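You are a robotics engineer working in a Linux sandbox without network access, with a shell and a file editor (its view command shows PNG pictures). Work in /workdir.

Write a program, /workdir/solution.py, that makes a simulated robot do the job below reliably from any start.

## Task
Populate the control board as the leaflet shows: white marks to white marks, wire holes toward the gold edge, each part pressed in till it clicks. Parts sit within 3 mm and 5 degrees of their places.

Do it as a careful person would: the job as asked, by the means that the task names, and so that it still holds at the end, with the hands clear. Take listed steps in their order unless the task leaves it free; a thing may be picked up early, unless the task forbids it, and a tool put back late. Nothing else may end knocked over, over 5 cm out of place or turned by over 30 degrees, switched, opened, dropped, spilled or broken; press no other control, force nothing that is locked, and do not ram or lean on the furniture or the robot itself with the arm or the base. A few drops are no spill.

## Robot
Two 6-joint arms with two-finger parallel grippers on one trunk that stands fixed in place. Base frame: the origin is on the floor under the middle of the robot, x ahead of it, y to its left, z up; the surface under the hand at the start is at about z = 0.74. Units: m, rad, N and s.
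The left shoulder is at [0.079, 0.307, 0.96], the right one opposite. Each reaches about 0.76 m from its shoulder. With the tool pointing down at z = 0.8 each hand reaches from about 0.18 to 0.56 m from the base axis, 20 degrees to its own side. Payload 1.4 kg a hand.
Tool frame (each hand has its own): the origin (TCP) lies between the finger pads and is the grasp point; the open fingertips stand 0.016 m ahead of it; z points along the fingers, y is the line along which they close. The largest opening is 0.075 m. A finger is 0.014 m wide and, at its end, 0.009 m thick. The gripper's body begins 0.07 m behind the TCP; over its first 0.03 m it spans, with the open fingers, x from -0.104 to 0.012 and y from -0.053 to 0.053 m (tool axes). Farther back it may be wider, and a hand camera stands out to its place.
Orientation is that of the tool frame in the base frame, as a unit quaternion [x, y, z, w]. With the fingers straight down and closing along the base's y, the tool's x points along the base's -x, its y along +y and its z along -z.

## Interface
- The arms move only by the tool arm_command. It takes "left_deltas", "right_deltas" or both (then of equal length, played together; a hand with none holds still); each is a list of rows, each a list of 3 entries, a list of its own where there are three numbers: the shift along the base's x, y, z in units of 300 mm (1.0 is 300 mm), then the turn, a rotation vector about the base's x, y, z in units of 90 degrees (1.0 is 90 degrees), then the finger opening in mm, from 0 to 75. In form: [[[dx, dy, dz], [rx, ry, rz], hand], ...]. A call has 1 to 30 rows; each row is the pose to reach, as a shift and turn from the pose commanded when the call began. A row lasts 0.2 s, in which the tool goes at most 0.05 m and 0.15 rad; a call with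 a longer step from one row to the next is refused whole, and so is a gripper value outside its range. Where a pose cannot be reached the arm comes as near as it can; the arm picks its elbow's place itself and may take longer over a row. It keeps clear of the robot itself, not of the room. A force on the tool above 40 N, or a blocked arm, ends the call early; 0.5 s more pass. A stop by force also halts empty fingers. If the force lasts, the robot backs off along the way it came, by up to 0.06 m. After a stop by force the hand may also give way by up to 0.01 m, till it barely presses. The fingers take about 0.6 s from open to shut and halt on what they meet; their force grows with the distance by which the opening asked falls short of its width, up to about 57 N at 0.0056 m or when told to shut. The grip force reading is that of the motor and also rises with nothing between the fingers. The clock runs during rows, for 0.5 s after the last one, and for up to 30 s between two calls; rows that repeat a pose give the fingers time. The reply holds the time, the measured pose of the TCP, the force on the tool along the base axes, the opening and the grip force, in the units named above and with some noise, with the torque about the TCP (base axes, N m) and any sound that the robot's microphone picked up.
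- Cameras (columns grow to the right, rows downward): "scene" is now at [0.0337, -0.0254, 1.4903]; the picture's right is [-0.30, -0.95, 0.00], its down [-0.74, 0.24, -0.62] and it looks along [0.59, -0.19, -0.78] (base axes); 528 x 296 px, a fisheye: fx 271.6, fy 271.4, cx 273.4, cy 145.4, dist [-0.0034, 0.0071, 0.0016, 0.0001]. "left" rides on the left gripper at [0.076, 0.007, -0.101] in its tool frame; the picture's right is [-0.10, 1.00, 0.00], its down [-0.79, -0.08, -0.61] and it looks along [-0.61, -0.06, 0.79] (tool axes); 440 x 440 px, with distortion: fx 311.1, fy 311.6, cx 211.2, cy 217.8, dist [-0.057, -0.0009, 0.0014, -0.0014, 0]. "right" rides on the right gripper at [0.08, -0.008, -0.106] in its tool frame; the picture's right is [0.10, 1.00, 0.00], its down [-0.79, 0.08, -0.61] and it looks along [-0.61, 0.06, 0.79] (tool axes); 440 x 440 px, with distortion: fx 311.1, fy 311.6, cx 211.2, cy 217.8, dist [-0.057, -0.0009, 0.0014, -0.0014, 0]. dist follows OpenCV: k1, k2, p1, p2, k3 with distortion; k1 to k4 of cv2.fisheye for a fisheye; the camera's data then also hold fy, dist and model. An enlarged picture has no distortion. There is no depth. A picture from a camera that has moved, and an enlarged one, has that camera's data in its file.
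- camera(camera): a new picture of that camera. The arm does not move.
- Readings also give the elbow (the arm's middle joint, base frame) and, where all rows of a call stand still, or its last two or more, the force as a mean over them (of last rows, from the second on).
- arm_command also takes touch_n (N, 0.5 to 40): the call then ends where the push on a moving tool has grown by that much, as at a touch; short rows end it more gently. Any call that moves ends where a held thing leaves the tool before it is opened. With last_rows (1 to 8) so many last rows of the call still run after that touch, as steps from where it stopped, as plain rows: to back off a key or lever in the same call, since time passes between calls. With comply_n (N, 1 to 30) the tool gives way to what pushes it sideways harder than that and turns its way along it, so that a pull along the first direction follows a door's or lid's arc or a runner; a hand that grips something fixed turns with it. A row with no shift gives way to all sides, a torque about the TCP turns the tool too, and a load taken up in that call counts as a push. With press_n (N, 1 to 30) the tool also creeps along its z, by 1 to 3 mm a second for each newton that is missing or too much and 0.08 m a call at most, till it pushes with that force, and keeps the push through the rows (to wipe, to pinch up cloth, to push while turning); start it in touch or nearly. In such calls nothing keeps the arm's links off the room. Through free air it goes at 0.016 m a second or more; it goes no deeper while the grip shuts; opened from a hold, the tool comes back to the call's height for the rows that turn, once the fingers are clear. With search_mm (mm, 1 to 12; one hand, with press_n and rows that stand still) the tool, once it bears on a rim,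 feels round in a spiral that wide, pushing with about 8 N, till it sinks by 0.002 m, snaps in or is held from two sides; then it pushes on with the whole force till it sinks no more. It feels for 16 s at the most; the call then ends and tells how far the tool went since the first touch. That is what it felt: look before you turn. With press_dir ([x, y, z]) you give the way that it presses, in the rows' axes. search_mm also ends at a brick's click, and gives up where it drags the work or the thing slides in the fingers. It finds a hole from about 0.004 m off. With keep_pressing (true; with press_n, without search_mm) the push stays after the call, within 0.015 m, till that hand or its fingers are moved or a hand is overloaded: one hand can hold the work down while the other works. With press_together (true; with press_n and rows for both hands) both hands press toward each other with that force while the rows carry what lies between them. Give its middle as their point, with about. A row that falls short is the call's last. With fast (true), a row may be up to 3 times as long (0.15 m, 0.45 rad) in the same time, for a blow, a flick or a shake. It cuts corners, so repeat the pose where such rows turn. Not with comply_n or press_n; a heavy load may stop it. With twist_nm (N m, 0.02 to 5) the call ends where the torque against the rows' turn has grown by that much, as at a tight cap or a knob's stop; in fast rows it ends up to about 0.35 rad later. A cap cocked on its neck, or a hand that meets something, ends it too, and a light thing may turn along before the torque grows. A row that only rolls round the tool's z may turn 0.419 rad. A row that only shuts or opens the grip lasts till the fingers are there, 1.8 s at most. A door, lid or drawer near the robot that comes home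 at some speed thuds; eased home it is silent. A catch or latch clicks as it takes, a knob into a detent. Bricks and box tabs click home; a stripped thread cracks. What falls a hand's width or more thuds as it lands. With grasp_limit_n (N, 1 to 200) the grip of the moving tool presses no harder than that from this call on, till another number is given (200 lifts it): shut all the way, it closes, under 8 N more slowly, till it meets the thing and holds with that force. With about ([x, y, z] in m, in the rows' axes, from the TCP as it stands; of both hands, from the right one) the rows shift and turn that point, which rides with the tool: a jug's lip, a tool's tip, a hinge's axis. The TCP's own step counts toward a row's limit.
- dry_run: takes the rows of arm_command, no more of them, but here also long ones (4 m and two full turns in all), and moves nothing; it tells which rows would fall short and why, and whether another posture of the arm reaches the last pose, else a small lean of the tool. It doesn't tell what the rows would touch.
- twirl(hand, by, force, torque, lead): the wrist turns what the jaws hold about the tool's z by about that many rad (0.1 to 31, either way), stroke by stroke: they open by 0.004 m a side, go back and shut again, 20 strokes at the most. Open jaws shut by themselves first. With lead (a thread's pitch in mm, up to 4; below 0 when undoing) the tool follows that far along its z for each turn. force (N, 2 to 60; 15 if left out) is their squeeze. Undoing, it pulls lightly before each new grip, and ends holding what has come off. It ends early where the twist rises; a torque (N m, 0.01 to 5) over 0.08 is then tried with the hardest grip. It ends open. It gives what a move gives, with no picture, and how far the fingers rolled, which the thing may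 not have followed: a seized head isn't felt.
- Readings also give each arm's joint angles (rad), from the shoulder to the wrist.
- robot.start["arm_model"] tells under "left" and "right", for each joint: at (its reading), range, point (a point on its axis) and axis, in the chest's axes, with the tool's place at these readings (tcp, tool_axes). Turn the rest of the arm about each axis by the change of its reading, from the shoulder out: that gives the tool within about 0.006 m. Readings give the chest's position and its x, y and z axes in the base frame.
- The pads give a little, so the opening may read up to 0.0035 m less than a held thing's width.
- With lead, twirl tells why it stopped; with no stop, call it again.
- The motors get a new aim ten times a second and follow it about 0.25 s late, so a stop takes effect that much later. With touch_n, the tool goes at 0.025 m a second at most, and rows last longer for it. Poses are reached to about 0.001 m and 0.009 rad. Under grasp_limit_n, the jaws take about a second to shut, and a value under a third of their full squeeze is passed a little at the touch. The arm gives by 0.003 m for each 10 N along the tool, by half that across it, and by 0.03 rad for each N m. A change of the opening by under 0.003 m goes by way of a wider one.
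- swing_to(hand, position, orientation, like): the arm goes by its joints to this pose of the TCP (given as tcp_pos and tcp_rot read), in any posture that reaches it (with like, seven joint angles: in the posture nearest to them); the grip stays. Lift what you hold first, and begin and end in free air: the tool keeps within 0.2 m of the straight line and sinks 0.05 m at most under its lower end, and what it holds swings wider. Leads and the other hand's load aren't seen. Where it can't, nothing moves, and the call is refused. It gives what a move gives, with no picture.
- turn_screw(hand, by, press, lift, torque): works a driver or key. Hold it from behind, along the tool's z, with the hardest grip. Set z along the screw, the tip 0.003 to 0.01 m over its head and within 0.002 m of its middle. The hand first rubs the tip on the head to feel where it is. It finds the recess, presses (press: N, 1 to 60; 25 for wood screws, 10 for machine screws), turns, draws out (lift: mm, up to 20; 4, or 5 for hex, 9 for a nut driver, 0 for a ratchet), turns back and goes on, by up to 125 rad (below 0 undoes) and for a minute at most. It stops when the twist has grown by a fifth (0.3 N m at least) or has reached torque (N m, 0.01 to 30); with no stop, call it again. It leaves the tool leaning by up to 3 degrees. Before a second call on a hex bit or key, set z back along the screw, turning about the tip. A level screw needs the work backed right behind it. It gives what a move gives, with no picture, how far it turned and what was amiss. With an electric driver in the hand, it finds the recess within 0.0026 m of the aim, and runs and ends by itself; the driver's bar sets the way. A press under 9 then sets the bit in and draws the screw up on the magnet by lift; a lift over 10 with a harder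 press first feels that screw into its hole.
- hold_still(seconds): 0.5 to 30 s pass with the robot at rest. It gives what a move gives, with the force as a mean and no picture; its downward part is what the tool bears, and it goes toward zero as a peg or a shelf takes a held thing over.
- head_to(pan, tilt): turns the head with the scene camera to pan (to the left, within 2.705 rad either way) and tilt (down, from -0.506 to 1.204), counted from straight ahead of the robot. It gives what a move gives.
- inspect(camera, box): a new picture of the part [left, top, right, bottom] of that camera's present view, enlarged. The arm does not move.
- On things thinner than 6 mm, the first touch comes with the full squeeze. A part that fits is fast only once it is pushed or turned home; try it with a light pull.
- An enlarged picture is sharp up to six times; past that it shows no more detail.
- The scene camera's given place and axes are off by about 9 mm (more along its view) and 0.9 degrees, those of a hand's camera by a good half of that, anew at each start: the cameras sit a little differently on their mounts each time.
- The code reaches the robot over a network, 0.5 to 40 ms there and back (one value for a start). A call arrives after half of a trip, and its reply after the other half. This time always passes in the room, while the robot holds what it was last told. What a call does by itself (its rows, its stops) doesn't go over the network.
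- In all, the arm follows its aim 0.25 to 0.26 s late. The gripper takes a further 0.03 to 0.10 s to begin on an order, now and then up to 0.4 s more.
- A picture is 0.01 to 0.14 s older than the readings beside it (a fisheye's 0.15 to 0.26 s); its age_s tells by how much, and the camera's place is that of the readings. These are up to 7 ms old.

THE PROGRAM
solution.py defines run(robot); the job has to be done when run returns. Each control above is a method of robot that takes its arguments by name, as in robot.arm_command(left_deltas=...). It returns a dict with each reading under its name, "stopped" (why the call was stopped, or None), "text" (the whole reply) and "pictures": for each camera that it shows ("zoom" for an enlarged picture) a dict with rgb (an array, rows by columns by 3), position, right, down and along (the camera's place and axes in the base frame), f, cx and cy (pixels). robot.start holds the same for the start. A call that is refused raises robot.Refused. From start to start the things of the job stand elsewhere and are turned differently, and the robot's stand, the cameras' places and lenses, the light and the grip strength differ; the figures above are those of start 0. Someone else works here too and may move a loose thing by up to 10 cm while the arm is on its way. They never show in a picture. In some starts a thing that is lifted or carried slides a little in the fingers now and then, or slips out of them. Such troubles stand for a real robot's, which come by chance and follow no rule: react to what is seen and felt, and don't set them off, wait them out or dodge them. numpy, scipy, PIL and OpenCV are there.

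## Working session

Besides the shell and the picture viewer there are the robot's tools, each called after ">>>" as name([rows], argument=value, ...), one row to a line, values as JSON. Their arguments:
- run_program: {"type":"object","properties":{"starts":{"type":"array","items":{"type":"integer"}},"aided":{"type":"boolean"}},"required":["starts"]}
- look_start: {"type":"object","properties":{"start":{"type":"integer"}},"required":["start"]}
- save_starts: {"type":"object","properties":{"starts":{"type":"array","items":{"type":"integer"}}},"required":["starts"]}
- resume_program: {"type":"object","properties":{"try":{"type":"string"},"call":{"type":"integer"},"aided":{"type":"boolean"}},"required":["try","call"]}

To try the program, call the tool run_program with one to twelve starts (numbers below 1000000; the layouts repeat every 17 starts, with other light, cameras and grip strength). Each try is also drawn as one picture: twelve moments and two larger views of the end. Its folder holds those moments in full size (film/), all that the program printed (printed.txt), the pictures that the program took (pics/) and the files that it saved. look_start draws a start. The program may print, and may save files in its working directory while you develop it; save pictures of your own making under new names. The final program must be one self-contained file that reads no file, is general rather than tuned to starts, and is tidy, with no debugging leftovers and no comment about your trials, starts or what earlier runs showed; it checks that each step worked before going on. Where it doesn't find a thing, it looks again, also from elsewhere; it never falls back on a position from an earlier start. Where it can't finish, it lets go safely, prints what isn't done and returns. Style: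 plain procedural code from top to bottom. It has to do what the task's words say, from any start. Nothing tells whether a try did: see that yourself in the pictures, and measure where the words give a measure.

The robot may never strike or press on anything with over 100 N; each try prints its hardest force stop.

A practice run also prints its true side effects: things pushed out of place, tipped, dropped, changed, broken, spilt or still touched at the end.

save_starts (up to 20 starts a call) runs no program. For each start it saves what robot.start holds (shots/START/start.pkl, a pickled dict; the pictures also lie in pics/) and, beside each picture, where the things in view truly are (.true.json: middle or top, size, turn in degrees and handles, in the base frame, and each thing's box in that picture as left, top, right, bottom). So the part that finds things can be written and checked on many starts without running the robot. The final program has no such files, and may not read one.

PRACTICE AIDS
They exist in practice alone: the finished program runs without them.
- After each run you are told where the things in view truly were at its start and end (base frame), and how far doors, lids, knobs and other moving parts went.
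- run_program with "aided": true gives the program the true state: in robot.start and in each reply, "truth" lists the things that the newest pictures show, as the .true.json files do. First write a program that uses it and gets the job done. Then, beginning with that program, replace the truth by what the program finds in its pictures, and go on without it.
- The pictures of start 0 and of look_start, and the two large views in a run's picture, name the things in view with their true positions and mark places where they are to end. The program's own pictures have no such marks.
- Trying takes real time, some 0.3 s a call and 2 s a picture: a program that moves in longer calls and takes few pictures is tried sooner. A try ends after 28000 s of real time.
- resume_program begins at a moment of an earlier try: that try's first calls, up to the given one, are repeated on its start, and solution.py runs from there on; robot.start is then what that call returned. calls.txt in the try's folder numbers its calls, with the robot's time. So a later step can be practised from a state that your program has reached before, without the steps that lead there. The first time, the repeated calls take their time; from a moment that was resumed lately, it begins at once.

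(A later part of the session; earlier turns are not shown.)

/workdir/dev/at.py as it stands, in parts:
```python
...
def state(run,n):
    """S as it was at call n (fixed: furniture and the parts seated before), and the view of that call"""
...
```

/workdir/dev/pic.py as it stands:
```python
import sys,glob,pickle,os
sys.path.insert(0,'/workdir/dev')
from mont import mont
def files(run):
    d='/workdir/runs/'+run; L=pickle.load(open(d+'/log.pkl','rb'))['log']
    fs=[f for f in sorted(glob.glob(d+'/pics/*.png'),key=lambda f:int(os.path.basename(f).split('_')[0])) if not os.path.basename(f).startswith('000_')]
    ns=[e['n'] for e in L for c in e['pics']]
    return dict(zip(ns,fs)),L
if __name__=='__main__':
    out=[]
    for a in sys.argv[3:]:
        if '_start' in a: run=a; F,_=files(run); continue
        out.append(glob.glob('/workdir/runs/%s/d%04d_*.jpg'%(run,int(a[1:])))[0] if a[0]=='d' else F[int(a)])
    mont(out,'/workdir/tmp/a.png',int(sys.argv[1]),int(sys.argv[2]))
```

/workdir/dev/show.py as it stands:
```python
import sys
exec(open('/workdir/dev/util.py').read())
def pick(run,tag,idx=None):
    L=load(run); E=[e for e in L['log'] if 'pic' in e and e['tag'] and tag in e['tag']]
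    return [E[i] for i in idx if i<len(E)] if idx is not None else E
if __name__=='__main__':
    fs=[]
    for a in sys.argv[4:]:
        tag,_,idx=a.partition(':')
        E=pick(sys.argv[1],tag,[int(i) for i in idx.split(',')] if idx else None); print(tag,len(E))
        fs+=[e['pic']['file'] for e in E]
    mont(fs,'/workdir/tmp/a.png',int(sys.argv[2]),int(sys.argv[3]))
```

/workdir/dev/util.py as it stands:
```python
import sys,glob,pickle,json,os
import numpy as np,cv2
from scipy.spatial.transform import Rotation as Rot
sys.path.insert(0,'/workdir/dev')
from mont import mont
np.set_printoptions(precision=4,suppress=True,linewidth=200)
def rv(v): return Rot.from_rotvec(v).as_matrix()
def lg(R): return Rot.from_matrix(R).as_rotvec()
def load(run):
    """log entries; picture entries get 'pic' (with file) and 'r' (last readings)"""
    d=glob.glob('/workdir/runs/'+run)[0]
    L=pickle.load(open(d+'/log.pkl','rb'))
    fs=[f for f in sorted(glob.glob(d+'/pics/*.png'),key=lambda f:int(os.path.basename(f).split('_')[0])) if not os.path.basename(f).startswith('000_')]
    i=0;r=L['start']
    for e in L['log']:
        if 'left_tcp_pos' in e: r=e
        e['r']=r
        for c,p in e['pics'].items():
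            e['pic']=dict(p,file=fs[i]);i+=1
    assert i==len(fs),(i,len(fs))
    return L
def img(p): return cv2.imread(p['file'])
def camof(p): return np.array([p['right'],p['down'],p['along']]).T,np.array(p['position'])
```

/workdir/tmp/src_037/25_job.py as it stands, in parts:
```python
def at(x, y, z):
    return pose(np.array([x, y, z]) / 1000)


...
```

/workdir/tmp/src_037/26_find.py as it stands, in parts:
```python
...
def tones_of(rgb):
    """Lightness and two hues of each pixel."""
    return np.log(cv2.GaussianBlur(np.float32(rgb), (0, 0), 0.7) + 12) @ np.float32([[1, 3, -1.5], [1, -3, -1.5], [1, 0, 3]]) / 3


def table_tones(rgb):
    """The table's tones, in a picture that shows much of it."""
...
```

View /workdir/tmp/a.png

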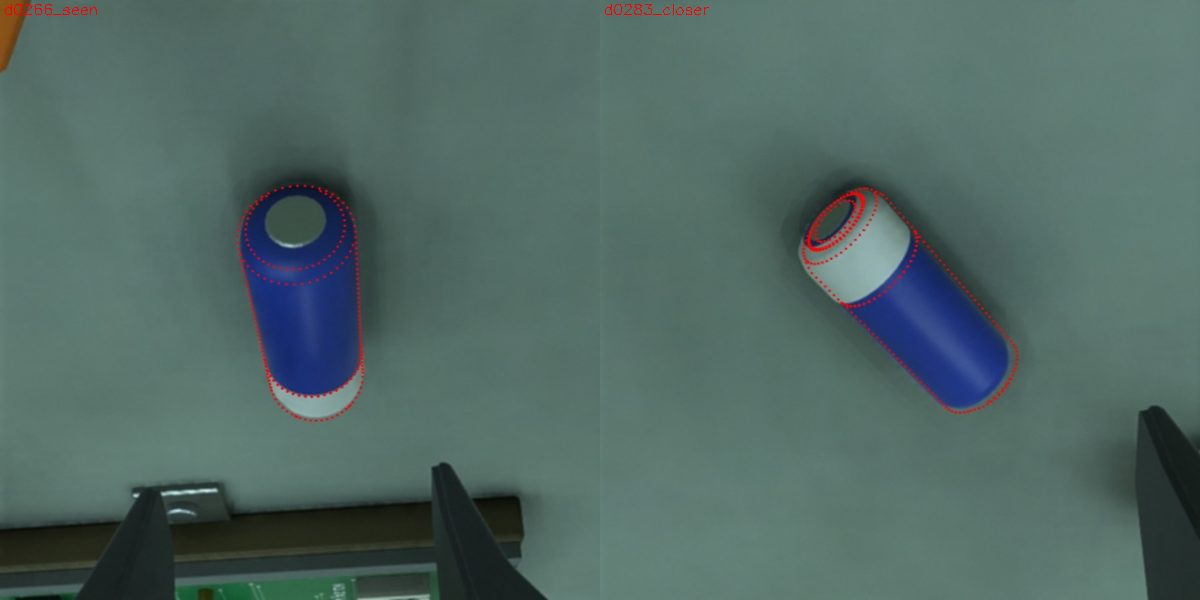

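```bash
cd /workdir && cat src/30_cal.py src/60_pick.py
```

```text
# ---------------------------------------------------------------- cameras and calibration

def call(name, **arguments):
    reply = getattr(S["robot"], name)(**arguments)
    if "left_tcp_pos" in reply:
        S["now"] = reply
    heard = str(reply.get("heard"))
    S["clicks"] += ("snap" in heard or "click" in heard) - ("pop" in heard)
    return reply


def enlarge(camera, middle, half):
    """An enlarged picture round a pixel of the camera's plain view, with the camera's pose as best known."""
    height, width = S["lens"][camera]["rgb"].shape[:2]
    u, v = np.clip(middle, half, [width - half, height - half]).astype(int).tolist()
    picture = call("inspect", camera=camera, box=[u - half, v - half, u + half, v + half])["pictures"]["zoom"]
    T = S["scene"] if camera == "scene" else tool(camera) @ S[camera]["mount"]
    view = {"rgb": picture["rgb"], "f": picture["f"], "c": np.array([picture["cx"], picture["cy"]]), "T": T}
    return dict(view, given=given_pose(picture)) if camera == "scene" else dict(view, fingers=fingers(camera))


def zoom(camera, point, radius):
    """An enlarged picture that shows a ball of this radius round the point."""
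    lens = S["lens"][camera]
    d = apply(inv(S["scene"] if camera == "scene" else tool(camera) @ S[camera]["mount"]), point)
    slope = norm(d[:2]) / d[2] + 1e-9
    bent = np.arctan(slope) if camera == "scene" else slope * (1 + lens["dist"][0] * slope ** 2)
    middle = [lens["cx"], lens["cy"]] + lens["f"] * d[:2] / d[2] * bent / slope
    height, width = lens["rgb"].shape[:2]
    return enlarge(camera, middle, int(np.clip(lens["f"] * radius / norm(d), width / 12, height / 2)))


def find_board():
    """Aim the head at the bench and fix the scene camera's pose, and roughly the robot's, from the board."""
    for pan, tilt in ((0, 1.0), (0.15, 1.1), (-0.15, 0.9)):
        call("head_to", pan=pan, tilt=tilt)
        red, green, blue = cv2.split(np.float32(call("camera", camera="scene")["pictures"]["scene"]["rgb"]))
        mask = np.uint8((green > 1.3 * red) & (green > 1.15 * blue))
        count, _, stats, middles = cv2.connectedComponentsWithStats(cv2.morphologyEx(mask, cv2.MORPH_CLOSE, np.ones((7, 7))))
        if count < 2:
            continue
        view = enlarge("scene", middles[1 + stats[1:, cv2.CC_STAT_AREA].argmax()], 52)
        view["T"] = view["given"]
        middle = on_plane(view, np.array([view["rgb"].shape[1::-1]]) / 2, 0.74 - TABLE)[0]
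        view["T"] = pose(-middle) @ view["given"]
        found = register(view, spread(0.03, 0.03), 0.04)
        if found:
            S["scene"] = found[0]["T"]
            eye = S["scene"][:3, 3] - view["given"][:3, 3]
            return pose([eye[0], eye[1], TABLE - 0.74])
    return None


def calibrate(hand):
    """Fit the joints' offsets, the camera's mount and the arm's base to all of this hand's views of the board."""
    arm = S[hand]
    weight = np.diag(1 / np.repeat([0.012, 0.05, 0.012, 0.009, 0.012, 0.015], 3) ** 2)
    for rest in (3, 2, 1, 0):
        arm["offsets"] = arm["fit"][:6]
        arm["mount"] = nudge(arm["given mount"], arm["fit"][6:12])
        arm["base"] = nudge(S["base"] @ pose(CHEST), arm["fit"][12:]) @ pose(-CHEST)
        H, slope = weight.copy(), -weight @ arm["fit"]
        for q, seen, cover in arm["views"] if rest else []:
            T, axes, points = forward(hand, q + arm["offsets"] + sag(q))
            eye = T @ arm["mount"]
            J = np.zeros((6, 18))
            J[:, :6] = np.c_[axes, np.cross(axes, eye[:3, 3] - points)].T
            J[:3, 6:9] = J[3:, 9:12] = T[:3, :3]
            J[:, 12:] = np.eye(6)
            J[3:, 12:15] = np.cross(np.eye(3), eye[:3, 3] - CHEST).T
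            trust = np.linalg.inv(cover + 0.0012 ** 2 * J[:, :6] @ J[:, :6].T + spread(0.001, 0.0003))
            miss = gap(arm["base"] @ eye, seen)
            trust /= 1 + miss @ trust @ miss / 30
            H, slope = H + J.T @ trust @ J, slope + J.T @ trust @ miss
        arm["fit"] = arm["fit"] + bool(rest) * np.linalg.solve(H, slope)


def sight_board(hand, point, radius):
    """Measure the hand camera's pose from the vias round a point of the board, and make the arm's model agree."""
    arm = S[hand]
    view = zoom(hand, point, radius)
    known = len(arm["views"]) > 7
    found = register(view, spread(0.01, 0.003) if known else spread(0.06, 0.02), 0.009 if known else 0.04)
    if found:
        arm["views"].append((joints(hand), found[0]["T"], found[1]))
        calibrate(hand)
        model, doubt = tool(hand) @ arm["mount"], spread(0.002, 0.001)
        best = nudge(model, doubt @ np.linalg.solve(doubt + found[1], gap(model, found[0]["T"])))
        arm["base"] = best @ inv(model) @ arm["base"]
    return bool(found)


def sight_near(hand, point):
    """Sight the board close to a point, or farther inward if too few vias show there."""
    return any(sight_board(hand, point * [share, share, 0], radius) for share, radius in ((0.8, 0.06), (0.6, 0.11), (0.3, 0.08)))


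def fingers(hand):
    half = S["now"][hand + "_finger_gap"] / 2
    return [{"name": name, "T": tool(hand) @ pose(s * half * Y), "margin": 0.0012} for name, s in (("finger +", 1), ("finger -", -1))]


def viewpoints(hand, point):
    """Poses of the tool from which its camera looks down on the point, ahead of the fingers; and the rays to it."""
    chance, eye = np.random.default_rng(1), S[hand]["mount"][:3, 3]
    poses = np.array([pose(point, rot(np.r_[chance.normal(0, 0.35, 2), 0])) @ turn(Z, chance.uniform(-180, 180)) @ DOWN
                      @ pose(-eye - chance.uniform(0.2, 0.33) * np.array([-0.4, 0, 0.92])) for _ in range(600)])
    rays = (poses @ S[hand]["mount"])[:, :3, 3] - point
    good = (room(hand, poses) > 0.2) & (clearance(poses, 0.075, 2) > 0.06) & (rays[:, 2] > 0.7 * norm(rays))
    return poses[good], rays[good]


def learn_arm(hand):
    """Look at the board in postures that differ as much as they can; tells whether enough of these views served."""
    point = 0.02 * SIDE[hand] * Y
    poses = viewpoints(hand, point)[0]
    angles, done = joints_for(hand, poses) * [2, 2, 2, 1.5, 1.5, 0.6], []
    for count in (10, 4, 4):
        chosen = [] if done else [norm(angles - angles.mean(0)).argmin()]
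        while len(chosen) < count:
            chosen.append(norm(angles[:, None] - angles[done + chosen]).min(1).argmax())
        while chosen:
            done.append(min(chosen, key=lambda i: norm(joints_for(hand, poses[i]) - joints(hand))))
            chosen.remove(done[-1])
            if travel(hand, poses[done[-1]], 0.04):
                sight_board(hand, point, 0.085)
        if len(S[hand]["views"]) > 7:
            return True
    return False


def set_up(robot):
    start = robot.start
    S.update(robot=robot, now=start, lens=start["pictures"], scene=np.eye(4), clicks=0, loose=[], misses=[],
             fixed=[{"name": "frame", "T": np.eye(4)}])
    for hand in SIDE:
        mount = inv(read_pose(hand)) @ given_pose(start["pictures"][hand])
        S[hand] = {"base": np.eye(4), "offsets": np.zeros(6), "fit": np.zeros(18), "views": [], "mount": mount,
                   "given mount": mount, "opening": 75, "held": None, "aim": joints(hand)}


# ---------------------------------------------------------------- taking a part

NEARBY = np.diag([0.008, 0.008, 0.1, 0.003, 0.003, 0.0008]) ** 2


def look_over():
    """One sharp picture of the whole bench from the head, with both arms out of the way."""
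    for hand in SIDE:
        park(hand)
    return stitched([zoom("scene", [x, y, TABLE], 0.19) for x in (-0.03, 0.21) for y in (-0.42, -0.14, 0.14, 0.42)])


def view_from_hand(point, radius, others=()):
    """A picture of a ball round the point, taken by a hand from straight above or else unlike the others; or None."""
    ways = [(other["T"][:3, 3] - point) / norm(other["T"][:3, 3] - point) for other in others]
    choices = [(norm(ray) + (sum(2.5 * way for way in ways) - 2 * Z) @ ray / norm(ray) - 0.1 * SIDE[hand] * point[1], hand, T)
               for hand in SIDE if not S[hand]["held"] for T, ray in zip(*viewpoints(hand, point))]
    if not choices:
        return None
    _, hand, T = min(choices, key=lambda choice: choice[0])
    park(OTHER[hand])
    set_fingers(hand, 75)
    if not travel(hand, T, 0.05):
        return None
    if (abs(point[:2]) < [0.11, 0.15]).all():
        sight_near(hand, point)
    return dict(zoom(hand, point, radius), table=S[hand]["table"])


def missing():
    names = [step[0] for step in S["steps"]]
    for thing in S["loose"]:
        names.remove(thing["name"])
    return names


def best_fit(views, name, point):
    """The likeness and the pose of a fallen part that explains the most edges in all of these views."""
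    body, fits = SHAPES[name], []
    for view, face in itertools.product(views, RESTS[kind(name)]):
        T = locate_fallen(view, name, point, [face])[1]
        scores = np.array([locate(other, name, apply(T, body["middle"]), 0.005, [T], spread(0.04, 0.002))[0] for other in views])
        counts = np.array([len(outline(other, body, T, 9999)[0]) for other in views]) + 1
        fits.append(((scores - 0.6) @ counts, scores @ counts / counts.sum(), T))
    return max(fits, key=lambda fit: fit[0])[1:]


def look_closely(thing):
    """Look twice from a hand at a part that may have fallen, and note how it lies; gives how well the pictures show it."""
    name, point, views = thing["name"], middle_of(thing), []
    for _ in range(2):
        view = view_from_hand(point, SHAPES[name]["radius"] + 0.03, views)
        if view:
            view["screens"] = screens(view["fingers"] + [other for other in S["fixed"] + S["loose"] if other is not thing])
            views.append(view)
    if not views:
        return 0
    map_heights(but=thing)
    score, T = best_fit(views, name, point)
    keep_case(views, thing)
    if thing["fallen"] or score > 0.63 and (T[2, :3] @ thing["T"][2, :3] < 0.95 or T[2, 3] > thing["T"][2, 3] + 0.007):
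        thing.update(T=T, fallen=True)
    dbg("closer", name, score=score, at=middle_of(thing) * 1e3, up=T[2, :3], fallen=thing["fallen"], draw=(views[-1], name, T))
    fallen_truth(name, T)
    return score


def search(view):
    """Note the missing parts that the view shows, and make sure of those that may lie otherwise than it seems."""
    mistaken = []
    for _ in range(3):
        found, count = survey(view, missing(), mistaken), len(mistaken)
        dbg("survey", [(t["name"], round(float(t["score"]), 2)) for t in found if t["score"] < 0.8 or t["fallen"]])
        S["loose"] += found
        map_heights()
        for thing in found:
            as_seen = dict(thing)
            boxy = thing["name"] == S["steps"][0][0] and kind(thing["name"]) in ("chip", "relay", "plug")
            doubtful = thing["fallen"] or misses_at(thing) > 0
            if (doubtful or boxy) and look_closely(thing) < 0.63 and doubtful:
                mistaken.append(as_seen)
                S["loose"] = [other for other in S["loose"] if other is not thing]
            map_heights()
        if len(mistaken) == count:
            return


def look_elsewhere(near):
    """Search the bench with the hands' cameras for the parts that the head's doesn't show, beginning near a point."""
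    stations = [np.array([x, y, TABLE]) for x in (-0.07, 0.07, 0.21) for y in np.arange(-3, 4) * 0.14]
    for point in sorted(stations, key=lambda point: norm(point - near)):
        view = view_from_hand(point, 0.11) if missing() else None
        if view:
            search(view)
            dbg("elsewhere", at=point * 1e3, missing=missing())


def look_again(near):
    """Find all parts that aren't seated yet anew; near is where the last one was."""
    map_heights()
    view, S["loose"] = look_over(), []
    map_heights()
    search(view)
    look_elsewhere(near)


def seen_from_hand(hand, thing):
    """How the hand's camera finds a loose part moved from where it was noted (a shift and a turn about z), or None."""
    name, point = thing["name"], middle_of(thing)
    view = zoom(hand, point, SHAPES[name]["radius"] + 0.026)
    view["screens"] = screens(view["fingers"] + [other for other in S["loose"] + S["fixed"] if other is not thing])
    view["table"] = S[hand]["table"] = S[hand]["table"] if thing["fallen"] else table_tones(view["rgb"])
    spun = lambda degrees: pose(point) @ turn(Z, degrees) @ pose(-point)
    score, T = locate(view, name, point, 0.016, [spun(degrees) @ thing["T"] for degrees in (0, -12, 12)], NEARBY)
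    if kind(name) in ("chip", "plug"):
        other, U = locate(view, name, point, 0.016, [spun(180) @ thing["T"]], NEARBY)
        score, T = (other, U) if other > score + 0.04 else (score, T)
    yaw = 0 if name in ROUND and abs(T[2, 2]) > 0.9 else np.degrees(gap(thing["T"], T)[2])
    dbg("seen", name, score=score, shift=(apply(T, SHAPES[name]["middle"]) - point) * 1e3, yaw=yaw, draw=(view, name, T))
    return pose(apply(T, SHAPES[name]["middle"]) - point) @ spun(yaw) if score > 0.62 - 0.12 * thing["fallen"] else None


def tip_height(T):
    return apply(T, [[-0.0075, 0, 0.0155], [0.0065, 0, 0.0155]])[:, 2].min()


def held_pose(hand):
    return tool(hand) @ inv(S[hand]["held"]["grasp"])


def spare_room(T, width):
    """How much wider (mm) than a part the fingers can open with the tool at T."""
    cost = tightness(T[None], np.array([width]))[0]
    return 10 if cost == 0 else 6 if cost < 2 else 4


def let_go(hand):
    width, S[hand]["held"] = max(S[hand]["held"]["width"], S["now"][hand + "_finger_gap"] + 0.001), None
    set_fingers(hand, 1000 * width + spare_room(raised(tool(hand), 0.003), width) - 1)


def approach(hand, thing, T, width):
    """Hover over a loose part and look at it; gives its move from where it was noted, or None if the plan is void."""
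    map_heights(but=thing)
    hover = max(top_of(thing["name"], thing["T"])[2] - tip_height(T) + 0.025, 0.008 - clearance(T[None], width + 0.025, 1)[0])
    set_fingers(hand, 1000 * width + 25)
    if not travel(hand, raised(T, hover)):
        return None
    if (abs(T[:2, 3]) < [0.1, 0.14]).all():
        sight_near(hand, middle_of(thing))
    moved = seen_from_hand(hand, thing)
    if moved is None:
        S["misses"].append(thing)
        rise(hand, 0.03)
        look_again(middle_of(thing))
    elif norm(apply(moved, middle_of(thing)) - middle_of(thing)) > 0.009 or norm(rotvec(moved[:3, :3])) > 0.2:
        thing["T"] = raised(moved @ thing["T"], thing["T"][2, 3] - (moved @ thing["T"])[2, 3])
        return None
    return moved


def pick(hand, thing, T, width, moved):
    """Grip a loose part with the tool at T, both moved as just seen, and lift it; tells whether the hand holds it."""
    name, body = thing["name"], SHAPES[thing["name"]]
    levels = apply(thing["T"], body["corners"])[:, 2] - tip_height(T)
    above, height, spare = levels.max(), -levels.min(), spare_room(T, width)
    spot, T = moved @ thing["T"], moved @ T
    S[hand]["opening"] = min(75, 1000 * width + spare)
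    settle(hand, raised(T, above + 0.004), 0.0002 * spare, 0.002, 5)
    on_table = height < 0.0025
    for _ in range(2):
        if tool(hand)[2, 3] - T[2, 3] > 0.0035:
            glide(hand, raised(T, -(height + 0.002) * on_table), 0.008)
            dbg("down", miss=gap(T, tool(hand)) * 1e3, height=height * 1e3, spare=spare)
    if tool(hand)[2, 3] - T[2, 3] < 0.004:
        miss = gap(tool(hand), T)
        if on_table:
            spot = raised(spot, -miss[5] + height)
        elif abs(miss[5]) > 0.0012 or norm(miss[3:5]) > 0.002:
            settle(hand, T, 0.002, 0.0012, 2)
            dbg("down again", miss=gap(T, tool(hand)) * 1e3)
        set_fingers(hand, 0, grasp_limit_n=200)
        grasp = inv(spot) @ tool(hand)
        middle = grasp[:3, 3] - grasp[:3, 1] * (grasp[:3, 1] @ (grasp[:3, 3] - body["middle"]))
        S[hand]["held"] = {"name": name, "grasp": pose(middle, (inv(spot) @ T)[:3, :3]), "width": width,
                           "spreads": (0.06, 0.003, 0.0012 if on_table else 0.003)}
        dbg("shut", gap=S["now"][hand + "_finger_gap"] * 1e3, width=width * 1e3)
        if not holds(hand):
            let_go(hand)
    rise(hand, above + 0.012)
    return holds(hand)


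def drag(hand, T, shift):
    """Slide a loose part by this shift, with the shut fingertips set on its top at T."""
    way = shift / norm(shift)
    set_fingers(hand, 0, grasp_limit_n=200)
    settle(hand, raised(T, 0.005), 0.001, 0.002, 4)
    glide(hand, raised(T, -0.003), 0.004)
    T = tool(hand)
    for step in np.linspace(0 * shift, shift, 2 + int(norm(shift) / 0.008)):
        if not push(hand, pose(step) @ T, way, apply(tool(hand), 0.0155 * Z), 2 * way * step.any() - 6 * Z):
            break
        dbg("   dragged", miss=gap(pose(step) @ T, tool(hand))[3:] * 1e3, felt=np.array(S["now"][hand + "_ft_force"]))
    ease(hand)
    rise(hand, 0.04)


def fit_grasp(view, name, prior, spreads):
    """The held part's pose in the tool's frame that suits the view best, and its score.

    It is thought to lie within spreads (pitch, x, z) of the prior, unless the view tells clearly that it has slid.
    """
    body, is_fuse = SHAPES[name], kind(name) == "fuse"
    hinge, carry = apply(prior, FUSE_TOP) if is_fuse else 0.01 * Z, np.eye(6)
    carry[3:, :3] = np.cross(np.eye(3), prior[:3, 3] - hinge).T
    doubt = lambda pitch, x, z: carry @ np.diag([0.015, pitch, 0.015, x, 0.0006, z]) ** 2 @ carry.T
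    rough, fits, patch = [], [], cut_out(view, apply(prior, body["middle"]), body["radius"] + 0.02)
    patch["screens"] = view["screens"]
    for pitch, (x, z) in itertools.product(range(-30, 31, 10), ((0, 0), (-3, 0), (3, 0), (0, -3), (0, 3))):
        start = at(x, 0, z) @ pose(hinge) @ turn(Y, pitch) @ pose(-hinge) @ prior
        rough.append(fit_shape(view, body, start, doubt(0.07, 0.002, 0.002), (4, 2)))
    starts = [prior] + [fit[0] for fit in sorted(rough, key=lambda fit: -fit[2])[:8]]
    for start, (cover, handicap) in itertools.product(starts, ((doubt(*spreads), 0), (doubt(0.2, 0.004, 0.004), 0.05))):
        T, _, score = fit_shape(view, body, start, cover, (3, 2, 1, 1), prior)
        change, count = gap(prior, T), len(outline(view, body, T)[0])
        score *= count / (count + 15)
        if is_fuse:
            score = 0.6 * score + 0.4 * likeness(patch, body, T, np.zeros((1, 2), int))[0]
        fits.append((score - 0.007 * change @ np.linalg.solve(cover, change) - handicap, T))
    return max(fits, key=lambda fit: fit[0])


def measure_grasp(hand):
    """Measure in a picture how the part lies in the fingers; gives how well the picture bears it out."""
    held = S[hand]["held"]
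    body, prior = SHAPES[held["name"]], inv(held["grasp"])
    view = zoom(hand, apply(tool(hand) @ prior, body["middle"]), body["radius"] + 0.008)
    view["T"], view["table"] = S[hand]["mount"], S[hand]["table"]
    view["screens"] = [(finger, inv(tool(hand)) @ T, margin) for finger, T, margin in screens(view["fingers"])]
    score, T = fit_grasp(view, held["name"], prior, held["spreads"])
    dbg("grasp", score=score, change=np.r_[gap(prior, T)[:3], apply(T, body["middle"]) - apply(prior, body["middle"])] * 1e3, draw=(view, held["name"], T))
    note(prior=prior, fitted=T, part=held["name"])
    held.update(grasp=inv(T), spreads=(0.03, 0.0008, 0.0008))
    return score


def set_down(hand, poses, costs):
    """Let go of the held part at the cheapest of these poses that the arm can get to; gives its index, or None."""
    held = S[hand]["held"]
    costs = costs + pose_costs(hand, raised(poses, 0.002).reshape(-1, 4, 4), held["grasp"][None],
                               np.array([held["width"]])).reshape(poses.shape[:-2])
    for index in zip(*np.unravel_index(np.argsort(costs, axis=None)[:20], costs.shape)):
        T = poses[index] @ held["grasp"]
        if costs[index] < np.inf and holds(hand) and reachable(hand, T) and travel(hand, raised(T, 0.012)) and holds(hand):
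            glide(hand, raised(T, -0.002), 0.006)
            dbg("set down", cost=costs[index], at=T[:3, 3] * 1e3, miss=gap(T, tool(hand)) * 1e3)
            let_go(hand)
            rise(hand, 0.035)
            return index
    return None


def put_down(hand, goal):
    """Set the held part on the table where it can best be gripped anew; tells whether that worked."""
    name = S[hand]["held"]["name"]
    stops, rest, _ = ways_on(name, goal, held_pose(hand)[2, :3])
    poses = alike(name, leaning(name, stops), False)
    index = set_down(hand, poses, np.minimum(rest, 50)[:, None, None] + 2 * abs(poses[..., 2, 2]) * (name == "capacitor"))
    dbg("layover", index)
    if index is not None:
        S["loose"].append({"name": name, "T": stops[index[0]], "fallen": False})
    return index is not None


def empty(hand):
    """If anything is left between the fingers, lower it onto free table just as it hangs there."""
    held, opening = S[hand]["held"], S["now"][hand + "_finger_gap"]
    if held and opening > 0.0015:
        held["width"] = held["width"] if holds(hand) else opening + 0.001
        body, hanging = SHAPES[held["name"]], DOWN @ inv(held["grasp"])
        hanging = raised(hanging, max(0.0165, -apply(hanging, body["corners"])[:, 2].min()))
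        spots = free_spots(body["radius"] + 0.01)
        set_down(hand, np.array([pose(spot) @ turn(Z, yaw) @ hanging for spot in spots for yaw in range(0, 360, 30)]), 0)
    if S["now"][hand + "_finger_gap"] <= 0.0015:
        S[hand]["held"] = None
```

```bash
cd /workdir && cat dev/at.py
```

```text
exec(open('/workdir/dev/vis.py').read())
from pic import files
def dbg(*a,**k):
    k.pop('draw',None); print(*a,{n:(np.round(v,2) if not isinstance(v,(str,list)) else v) for n,v in k.items()})
_C={}
def state(run,n):
    """S as it was at call n (fixed: furniture and the parts seated before), and the view of that call"""
    if run not in _C:
        d=pickle.load(open('/workdir/runs/%s/log.pkl'%run,'rb')); _C.clear(); _C[run]=d,files(run)[0],[l.split() for l in open('/workdir/runs/%s/dbg.txt'%run)]
    d,F,D=_C[run]; L=d['log']; e=L[n-1]
    S.clear(); S.update(pickle.loads(d['S']))
    S['now']=[x for x in L[:n] if 'left_tcp_pos' in x][-1]
    for h in SIDE: S[h].update(e['arms'][h])
    done=sum(1 for l in D if l[1]=='=====' and int(l[0])<n)-1
    goals=[SOCKETS[s][1]@p for _,s,p in JOB[:max(done,0)]]
    S['fixed']=[t for t in S['fixed'] if kind(t['name']) not in RESTS or any(np.allclose(t['T'],g) for g in goals)]
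    S['steps']=JOB[max(done,0):]; S['loose']=[]; map_heights()
    return view_of(run,n)
def view_of(run,n):
    d,F,D=_C[run]; e=d['log'][n-1]
    if n not in F: return None
    cam=e['args']['camera']; p=e['pics'].get('zoom') or e['pics'][cam]
    v={'rgb':np.ascontiguousarray(cv2.imread(F[n])[...,::-1]),'f':p['f'],'c':np.array([p['cx'],p['cy']])}
    if cam=='scene': v['T']=e['scene']
    else: v.update(T=tool(cam)@S[cam]['mount'],fingers=fingers(cam),table=S[cam].get('table'))
    return v
def truth_at(run,n):
    B=np.r_[np.round((-S['base'][:2,3]-[0.34,0.02])/0.05)*0.05+[0.34,0.02],0.756]
    return [dict(t,m=np.array(t['centre'])-B) for t in _C[run][0]['log'][n-1].get('truth',[])]
def events(pattern,tag):
    for d in sorted(glob.glob('/workdir/runs/'+pattern)):
        if os.path.exists(d+'/dbg.txt'):
            for l in open(d+'/dbg.txt'):
                w=l.split()
                if w[1]==tag: yield os.path.basename(d),int(w[0]),l
```

```bash
cd /workdir && cat > tmp/t1.py <<'E'
exec(open('/workdir/dev/at.py').read())
for n in (249,266,283):
    v=state('040_start82',n)
    t=tones_of(v['rgb']); 
    print(n,v['rgb'].shape,'table_tones',table_tones(v['rgb']),'median',np.median(t.reshape(-1,3),0),'stored',v.get('table'), np.median(v['rgb'].reshape(-1,3),0))
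    if n==266: print('cap',t[250:300,280:330].reshape(-1,3).mean(0)*1, v['rgb'].shape)
E
python3 tmp/t1.py; grep -n "table" src/80_run.py src/70_seat.py src/50_plan.py | head -20; cat src/80_run.py
```

```text
249 (440, 440, 3) table_tones [ 4.776  -0.0317 -0.1437] median [ 4.5696 -0.0258 -0.1333] stored [ 4.7654 -0.0319 -0.149 ] [86. 91. 77.]
266 (440, 440, 3) table_tones [ 3.7677 -0.0793 -0.2731] median [ 4.7053 -0.2347  0.0555] stored [ 5.   -0.04 -0.16] [ 84. 110. 103.]
cap [ 4.7196 -0.2412  0.0533] (440, 440, 3)
283 (440, 440, 3) table_tones [ 5.   -0.04 -0.16] median [ 4.7561 -0.2376  0.0542] stored [ 3.7677 -0.0793 -0.2731] [ 89. 116. 109.]
src/80_run.py:23:        S[hand]["table"] = table_tones(call("camera", camera=hand)["pictures"][hand]["rgb"])
src/80_run.py:25:        dbg("learnt", hand, n=len(S[hand]["views"]), fit=S[hand]["fit"] * 1e3, table=S[hand]["table"] * 100)
src/70_seat.py:142:    view = dict(zoom(hand, middle, body["radius"] + 0.015), table=S[hand]["table"])
src/50_plan.py:128:    """Points of the table with this much room round them, the handiest first."""
src/50_plan.py:141:    """Poses in which a part can rest on free table to be gripped anew; up is its present upward axis."""


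# ---------------------------------------------------------------- the job

def prepare():
    """Find the board and all that is on the bench, and calibrate both arms; tells whether that worked."""
    for hand in SIDE:
        park(hand)
    S["base"] = find_board()
    if S["base"] is None:
        return False
    for hand in SIDE:
        S[hand]["base"] = S["base"]
    view = look_over()
    leaflet = find_leaflet(view)
    S["fixed"] += [{"name": "leaflet", "T": leaflet}] * (leaflet is not None)
    S["fixed"] += survey(view, ["capacitor rack", "fuse rack"])
    S["loose"], S["first colours"] = survey(view, missing()), colours_of(view)
    map_heights()
    for hand in SIDE:
        if not learn_arm(hand):
            return False
        S[hand]["table"] = table_tones(call("camera", camera=hand)["pictures"][hand]["rgb"])
        park(hand)
        dbg("learnt", hand, n=len(S[hand]["views"]), fit=S[hand]["fit"] * 1e3, table=S[hand]["table"] * 100)
    S["base"] = pose(np.mean([apply(S[hand]["base"], CHEST) for hand in SIDE], 0) - CHEST)
    look_elsewhere(np.zeros(3))
    return True


def next_move(name, goal, failed):
    """The best way on with a part of this name: hand, part, the tool's pose, the grasp's width and a shift; or None.

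    A part that has fallen comes first. One that lies in too tight a place isn't gripped, but slid out by the shift.
    """
    things = [thing for thing in S["loose"] if thing["name"] == name]
    things = [thing for thing in things if thing["fallen"]] or things
    choices = [(cost + 3.5 * sum(norm(gap(T, other) * [1, 1, 1, 30, 30, 30]) < 0.35 for other in failed), hand, T, width, thing)
               for thing in things for cost, hand, T, width in grasp_choices(thing, goal)]
    choices.sort(key=lambda choice: choice[0])
    cost, hand, T, width, thing = next((choice for choice in choices if reachable(*choice[1:3])), [np.inf] + [None] * 4)
    for tight in things if cost > 9 else []:
        choice = drag_choice(tight, goal, min(cost - 3, 99), failed)
        if choice:
            return choice[0], tight, choice[1], 0, choice[2]
    if thing is None:
        dbg("no choice", len(choices))
        return None
    dbg("choice", hand, cost=cost, tilt=np.degrees(np.arctan2(T[2, 0], -T[2, 2])), width=width * 1e3, at=middle_of(thing) * 1e3)
    return hand, thing, T, width, None


def carry(hand, goal):
    """Seat the held part, or else set it down for a better grasp; tells whether it is seated."""
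    held = S[hand]["held"]
    if kind(held["name"]) == "fuse":
        measure_grasp(hand)
        truth_check(hand, np.eye(4))
        for _ in range(4 if held["width"] == 0.019 else 0):
            angle = blade_angle(held["grasp"])
            if holds(hand) and -30 < angle < 90 and (angle > 36 or seating_pose(hand, goal) is None):
                pivot(hand, after_pivot(hand, goal)[1])
    trouble(hand, held["name"], goal)
    if holds(hand) and seating_pose(hand, goal) is not None and seat(hand, seating_pose(hand, goal)):
        return True
    if not (holds(hand) and put_down(hand, goal)):
        dbg("LOST")
        empty(hand)
        rise(hand, 0.04)
        look_again(tool(hand)[:3, 3])
    return False


def place(name, goal):
    """Bring a part of this name to the goal, gripping it anew as often as that takes; tells whether it is seated."""
    failed, looks = [], 0
    for _ in range(14):
        move = next_move(name, goal, failed)
        if move is None:
            looks += 1
            if looks > 2:
                break
            look_again(goal[:3, 3])
            continue
        hand, thing, T, width, shift = move
        moved = approach(hand, thing, T, width)
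        if moved is None:
            continue
        if shift is not None:
            failed.append(pose(middle_of(thing) + shift))
            drag(hand, moved @ T, shift)
            look_again(middle_of(thing) + shift)
        elif pick(hand, thing, T, width, moved):
            S["loose"] = [other for other in S["loose"] if other is not thing]
            if carry(hand, goal):
                return True
        else:
            failed.append(T)
            S["misses"].append(thing)
            empty(hand)
            look_again(middle_of(thing))
        if S[hand]["held"]:
            break
    return False


def run(robot):
    set_up(robot)
    S["steps"] = list(JOB)
    try:
        ready = prepare()
        if not ready:
            print("The board could not be seen well enough to work on it.")
        while ready and S["steps"]:
            name, socket_name, position = S["steps"][0]
            goal = SOCKETS[socket_name][1] @ position
            dbg("=====", name)
            if not place(name, goal) and not go_on(name):
                break
            S["fixed"].append({"name": name, "T": goal})
            del S["steps"][0]
    except (robot.Refused, ValueError) as reason:
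        print("The work had to stop:", reason)
        dbg("CRASH", traceback.format_exc().replace("\n", " | "))
    for name, socket_name, _ in S["steps"]:
        print(f"Not done: the {name} is not seated at {socket_name}.")
    if "heights" in S:
        map_heights()
        for hand in SIDE:
            empty(hand)
            park(hand)
```

```bash
cd /workdir && grep -h learnt runs/03[4-9]_start*/dbg.txt runs/040_start*/dbg.txt | sed 's/.*table=//' | tr -d '[]' | awk '{print $1,$2,$3}' > tmp/tabs.txt; python3 - <<'E'
import numpy as np
a=np.loadtxt('/workdir/tmp/tabs.txt'); print(len(a)); print(np.percentile(a,[0,2,10,50,90,98,100],axis=0))
E
grep learnt runs/040_start82/dbg.txt | sed 's/fit=.*table/table/'; ls runs/040_start82/pics | head -50 | tr '\n' ' '; ls shots | tr '\n' ' '
```

```text
87
[[ 4.07300e+02 -1.51000e+01 -2.02000e+01]
 [ 4.67872e+02 -1.21200e+01 -1.89840e+01]
 [ 4.89500e+02 -8.92000e+00 -1.67600e+01]
 [ 5.03500e+02 -5.30000e+00 -1.11000e+01]
 [ 5.19840e+02 -1.56000e+00 -6.36000e+00]
 [ 5.26900e+02 -5.00000e-01 -2.85200e+00]
 [ 5.34300e+02  7.00000e-01 -8.00000e-01]]
37 learnt left n=10 table=[407.3 -15.1  -5.1]
60 learnt right n=10 table=[490.9  -3.1 -14.1]
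000_left.json 000_left.png 000_right.json 000_right.png 000_scene.json 000_scene.png 005_scene.json 005_scene.png 006_zoom.json 006_zoom.png 007_zoom.json 007_zoom.png 008_zoom.json 008_zoom.png 009_zoom.json 009_zoom.png 010_zoom.json 010_zoom.png 011_zoom.json 011_zoom.png 012_zoom.json 012_zoom.png 013_zoom.json 013_zoom.png 014_zoom.json 014_zoom.png 018_zoom.json 018_zoom.png 020_zoom.json 020_zoom.png 023_zoom.json 023_zoom.png 025_zoom.json 025_zoom.png 028_zoom.json 028_zoom.png 030_zoom.json 030_zoom.png 033_zoom.json 033_zoom.png 035_zoom.json 035_zoom.png 038_zoom.json 038_zoom.png 040_zoom.json 040_zoom.png 041_left.json 041_left.png 047_zoom.json 047_zoom.png 0 1 10 11 12 13 14 15 16 2 3 4 5 6 7 8 9 
```

```bash
cd /workdir && cat > tmp/t2.py <<'E'
import cv2,numpy as np
ims=[cv2.imread('/workdir/runs/040_start82/pics/%s.png'%n) for n in ('000_left','000_right','041_left','018_zoom')]
s=cv2.imread('/workdir/runs/040_start82/pics/000_scene.png')
cv2.imwrite('/workdir/tmp/a.png',np.hstack([cv2.resize(i,(300,300)) for i in ims]+[cv2.resize(s,(535,300))]))
E
python3 tmp/t2.py; cat runs/040_start82/pics/000_left.json | head -c 600
```

```text
{"position": [0.1883, 0.0584, 1.096], "right": [0.0988, 0.9951, 0.0006], "down": [0.7821, -0.0779, 0.6182], "along": [0.6152, -0.0605, -0.786], "f": 311.1, "cx": 211.2, "cy": 217.8, "fy": 311.6, "dist": [-0.057, -0.0009, 0.0014, -0.0014, 0], "model": "radial", "age_s": 0.021}
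```

View /workdir/tmp/a.png

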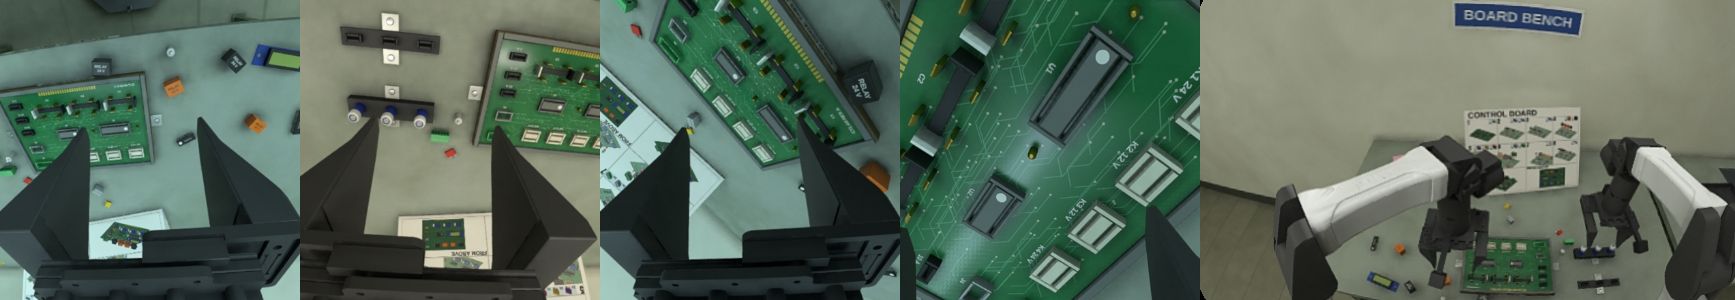

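```bash
cd /workdir && cat > tmp/t3.py <<'E'
exec(open('/workdir/dev/vis.py').read())
seen={}
for d in sorted(glob.glob('/workdir/runs/*_start*')):
    s=int(d.split('start')[-1])
    if os.path.exists(d+'/pics/000_left.png') and os.path.exists(d+'/pics/000_scene.png'): seen.setdefault(s,d)
def mode(rgb):
    t=tones_of(rgb)[::2,::2].reshape(-1,3)
    t=t[t[:,0]>np.percentile(t[:,0],55)]
    H=np.histogram2d(t[:,1],t[:,2],bins=120,range=[[-.6,.6],[-.6,.6]])[0]
    H=cv2.GaussianBlur(H,(0,0),2); i,j=np.unravel_index(H.argmax(),H.shape)
    m=np.array([i,j])*0.01-0.595
    near=(abs(t[:,1:]-m)<0.04).all(1)
    return np.median(t[near],0)
rows=[]
for s,d in sorted(seen.items()):
    for c in ('left','right','scene'):
        rgb=cv2.imread(d+'/pics/000_%s.png'%c)[...,::-1]
        rows.append((s,['left','right','scene'].index(c),*mode(rgb)))
a=np.array(rows); print(len(seen))
for c in range(3):
    print(c); print(np.round(np.percentile(a[a[:,1]==c][:,2:],[0,2,10,50,90,98,100],axis=0).T,2))
dev=abs(a[:,3:]-np.median(a[:,3:],0)).max(1)
print(np.round(a[np.argsort(-dev)[:10]],2))
E
python3 tmp/t3.py
```

```text
40
0
[[ 4.71  4.83  4.88  5.02  5.14  5.19  5.29]
 [-0.23 -0.17 -0.09 -0.05 -0.02 -0.01 -0.01]
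 [-0.2  -0.2  -0.17 -0.12 -0.07  0.    0.06]]
1
[[ 4.8   4.82  4.95  5.07  5.23  5.28  5.31]
 [-0.11 -0.1  -0.09 -0.06 -0.01 -0.    0.01]
 [-0.19 -0.19 -0.16 -0.11 -0.07 -0.03 -0.02]]
2
[[ 4.73  4.75  4.81  4.96  5.12  5.18  5.25]
 [-0.09 -0.09 -0.08 -0.05 -0.    0.02  0.03]
 [-0.23 -0.22 -0.19 -0.12 -0.09 -0.07 -0.07]]
[[82.    0.    4.99 -0.23  0.06]
 [84.    2.    4.95  0.01 -0.23]
 [52.    0.    5.14 -0.15 -0.01]
 [51.    2.    4.86 -0.   -0.21]
 [60.    1.    5.07 -0.09 -0.02]
 [57.    2.    5.16  0.03 -0.2 ]
 [51.    0.    5.01 -0.01 -0.2 ]
 [71.    0.    4.88 -0.02 -0.2 ]
 [51.    1.    5.01 -0.01 -0.19]
 [ 5.    1.    5.23 -0.09 -0.04]]
```

```bash
cd /workdir && python3 dev/r.py 040_start93 300 440 2>&1 | cut -c1-200 | head -80; cat src/70_seat.py
```

```text
322 orange relay: pick@323(l c0 t-14 w28) seen0.97 pick@328(l c0 t-14 w28) seen0.96 shut26.60 OK
351 orange relay: pick@352(l c0 t-25 w21) seen0.90 pick@356(l c0 t-30 w21) seen0.91 shut20.00 OK
389 black relay: pick@390(l c0 t-19 w28) seen0.43 
   404 survey[(greyplug,0.75)] closer(black rel 0.86 [29.1 236.9 -1.2] up[0. -0. 1.]) pick@411(l c0 t-19 w28) seen0.44 
   426 survey[(greyplug,0.74)] closer(black rel 0.79 [29.1 236.9 -1.2] up[0. 0. 1.]) pick@433(l c0 t-19 w28) seen0.43


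# ---------------------------------------------------------------- seating a part

def entry_height(name):
    """How far over its seat a part is clear of its socket."""
    return 0.0145 if name == "capacitor" else 0.0055 if kind(name) in ("chip", "relay") else 0.0075


def seating_pose(hand, goal, turning=0):
    """The goal as it suits the held part best, or None if it can't be seated from this grasp; turning costs so much per rad."""
    held = S[hand]["held"]
    poses = alike(held["name"], goal, False)
    if held["name"] in ROUND:
        twist = np.degrees(np.arctan2(held["grasp"][1, 1], held["grasp"][0, 1]))
        poses = poses @ turn(Z, -twist)
    leans = (0, 3, -3, 6, -6) if kind(held["name"]) == "fuse" else (0,)
    for lenience, lean in itertools.product((0, 0.002, 0.004), leans):
        tried = poses @ at(0, 0, 5) @ turn(Y, lean) @ at(0, 0, -5)
        costs = pose_costs(hand, raised(tried, lenience), held["grasp"][None], np.array([held["width"]]), True)[:, 0]
        if costs.min() < np.inf:
            return tried[np.argmin(costs + [turning * norm(gap(held_pose(hand), T)[:3]) for T in tried])]
    return None


def pivot(hand, end):
    """Swing a fuse in the fingers till its blades stand at this angle: grip it lightly and wipe them on a wall."""
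    held = S[hand]["held"]
    hinge, start = apply(inv(held["grasp"]), FUSE_TOP), blade_angle(held["grasp"])
    path, way, force = wipe(hand, start, end, hinge), np.sign(end - start), 1.5
    dbg("pivot", start=start, end=end, hinge=hinge * 1e3, ok=path is not None and np.degrees(np.arctan2(path[0][2, 0], -path[0][2, 2])), x=path is not None and apply(path[0], hinge) * 1e3)
    if path is None or not travel(hand, raised(path[0], 0.035)) or not holds(hand):
        return
    dbg("board", ok=sight_near(hand, path[0][:3, 3] * 0.7))
    glide(hand, pose([-way * 0.004, 0, 0.01]) @ path[0])
    set_fingers(hand, 0, grasp_limit_n=1)
    settle(hand, pose(-way * 0.004 * X) @ path[0], 0.0015, 0.001, 3)
    marks = way * path[:, 0, 3]
    for _ in range(30):
        place = way * tool(hand)[0, 3]
        if place > marks[-1] + 0.0005 or force > 16 or not holds(hand):
            break
        step = np.clip(marks[-1] + 0.001 - place, 0.0012, 0.002)
        T = pose([way * (place + step), path[0][1, 3], np.interp(place - 0.001, marks, path[:, 2, 3])], path[0][:3, :3])
        push(hand, T, way * X, apply(T, hinge) - 0.015 * Z, force * way * X)
        force = max(0, force + 400 * (place + step - way * tool(hand)[0, 3]))
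        dbg("   wipe", force=force, miss=gap(T, tool(hand))[3:] * 1e3, past=(way * tool(hand)[0, 3] - marks[-1]) * 1e3, felt=np.array(S["now"][hand + "_ft_force"]))
    ease(hand)
    glide(hand, pose([-way * 0.006, 0, 0.002]) @ tool(hand))
    set_fingers(hand, 0, grasp_limit_n=200)
    rise(hand, 0.02)
    held.update(grasp=held["grasp"] @ pose(hinge) @ turn(Y, start - end) @ pose(0.001 * Z - hinge), spreads=(0.2, 0.0015, 0.0015))
    if holds(hand):
        measure_grasp(hand)
        dbg("pivoted", angle=blade_angle(held["grasp"]), tool=np.degrees(np.arctan2(tool(hand)[2, 0], -tool(hand)[2, 2])), hinge=apply(inv(held["grasp"]), FUSE_TOP) * 1e3)
        truth_check(hand, np.eye(4))


def line_up(hand, goal):
    """Set the held part on the mouth of its socket; gives the tool's pose for the seated part, or None."""
    held = S[hand]["held"]
    entry, middle = entry_height(held["name"]), apply(goal, SHAPES[held["name"]]["middle"])
    if not holds(hand) or not sight_near(hand, middle):
        return None
    measure_grasp(hand)
    truth_check(hand, goal)
    place = seating_pose(hand, goal, 3)
    if place is None:
        return None
    T = place @ held["grasp"]
    if norm(gap(tool(hand), T)[:3]) > 0.5 and not (travel(hand, raised(T, entry + 0.008)) and sight_near(hand, middle)):
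        return None
    for tolerance in np.linspace(0.0009, 0.0015, 7):
        settle(hand, raised(T, entry + 0.003), 0.001, 0.0015, 3)
        glide(hand, raised(T, entry - 0.003), 0.004, free=False)
        miss = apply(held_pose(hand), SHAPES[held["name"]]["middle"]) - middle
        if abs(miss[:2]).max() < tolerance + 0.0006:
            dbg("board", ok=sight_board(hand, middle * [0.8, 0.8, 0], 0.06))
            miss = apply(held_pose(hand), SHAPES[held["name"]]["middle"]) - middle
        dbg("entered", miss=miss * 1e3, tilt=np.degrees(np.arctan2(T[2, 0], -T[2, 2])))
        if not tolerance < abs(miss[:2]).max() < 0.015 or miss[2] < entry - 0.0025:
            truth_check(hand, goal)
            break
    return T if holds(hand) and norm(miss[:2]) < 0.006 else None


def clicked():
    return S["clicks"] > 0


def press(hand, T, point, depth, most):
    """Push straight down at the point, ever harder, while the tool sinks by this depth to T or till something clicks."""
    for force in range(5, most + 1, 7):
        height = tool(hand)[2, 3] - T[2, 3]
        if clicked() or force > 12 and height > 0.6 * depth:
            break
        pushed = push(hand, raised(T, max(0, height - 0.003)), -Z, point, -force * Z)
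        dbg("pressed", force=force, miss=gap(T, tool(hand)) * 1e3, felt=np.array(S["now"][hand + "_ft_force"]))
        if not pushed:
            break
    ease(hand)
    dbg("eased", miss=gap(T, tool(hand)) * 1e3, felt=np.array(S["now"][hand + "_ft_force"]))


def caught(hand):
    """Whether the held part sticks in its socket. It is tried sideways, as a pull would lift the whole board."""
    T, places = tool(hand), []
    for shift in (0.005, -0.005, 0):
        glide(hand, pose([shift, shift, 0]) @ T, 0.008, free=False)
        places.append(tool(hand)[:2, 3])
    dbg("wiggle", travel=norm(places[0] - places[1]) * 1e3)
    return norm(places[0] - places[1]) < 0.0055


def insert(hand, goal):
    """Try to put the held part into its socket; tells whether it went in, though it may not have clicked."""
    held = S[hand]["held"]
    entry, middle = entry_height(held["name"]), apply(goal, SHAPES[held["name"]]["middle"])
    most = 19 if kind(held["name"]) in ("relay", "plug") else 12
    travel(hand, raised(goal @ held["grasp"], entry + 0.008))
    for x, y in ((0, 0), (0, 0), (1.5, 0), (-1.5, 0), (0, 1.5), (0, -1.5)):
        T = line_up(hand, at(x, y, 0) @ goal)
        if T is None:
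            break
        press(hand, T, middle, entry, most)
        if clicked():
            return True
        if caught(hand):
            press(hand, T, middle, 1, most)
            return True
        truth_check(hand, goal)
        rise(hand, 0.01)
    return False


def stands_in_socket(hand, name, goal):
    """Whether the hand's camera shows the part in its socket, or upright on the socket's mouth."""
    body = SHAPES[name]
    middle = apply(goal, body["middle"])
    if not sight_near(hand, middle):
        return False
    view = dict(zoom(hand, middle, body["radius"] + 0.015), table=S[hand]["table"])
    view["screens"] = screens(view["fingers"] + S["fixed"])
    score, T = locate(view, name, middle, 0.004, [raised(goal, 0.002)], np.diag([0.04, 0.04, 0.03, 0.001, 0.001, 0.002]) ** 2)
    miss = apply(T, body["middle"]) - middle
    dbg("stands", score=score, miss=miss * 1e3, turned=norm(gap(goal, T)[:3]) * 1e3, draw=(view, name, T))
    return score > 0.55 and norm(miss[:2]) < 0.004 and norm(gap(goal, T)[:3]) < 0.2


def press_home(hand, name, goal):
    """Press on a part that stands in its socket with the shut fingertips, till it clicks; tells whether it did."""
    top = top_of(name, goal)
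    cost, T = fingertip_pose(hand, top, 0 * Z)
    if cost == np.inf:
        hand = OTHER[hand]
        cost, T = fingertip_pose(hand, top, 0 * Z)
        park(OTHER[hand])
    for _ in range(3):
        set_fingers(hand, 40)
        if clicked() or cost == np.inf or not travel(hand, raised(T, 0.03)) or not stands_in_socket(hand, name, goal):
            break
        dbg("thumb", cost=cost, tilt=np.degrees(np.arctan2(T[2, 0], -T[2, 2])))
        set_fingers(hand, 0, grasp_limit_n=200)
        settle(hand, raised(T, 0.01), 0.001, 0.0015, 3)
        glide(hand, raised(T, 0.001), 0.004, free=False)
        press(hand, T, top, 1, 26)
        rise(hand, 0.03)
    return clicked()


def seat(hand, goal):
    """Try to seat the held part; tells whether it clicked. If not, the hand may still hold it."""
    name, S["clicks"] = S[hand]["held"]["name"], 0
    if not insert(hand, goal) and holds(hand):
        return False
    near = norm((held_pose(hand) - goal)[:2, 3]) < 0.01
    let_go(hand)
    rise(hand, 0.035)
    if near and not clicked():
        press_home(hand, name, goal)
    dbg("left", clicked=clicked())
    truth_check(hand, goal, name)
    return clicked()
```

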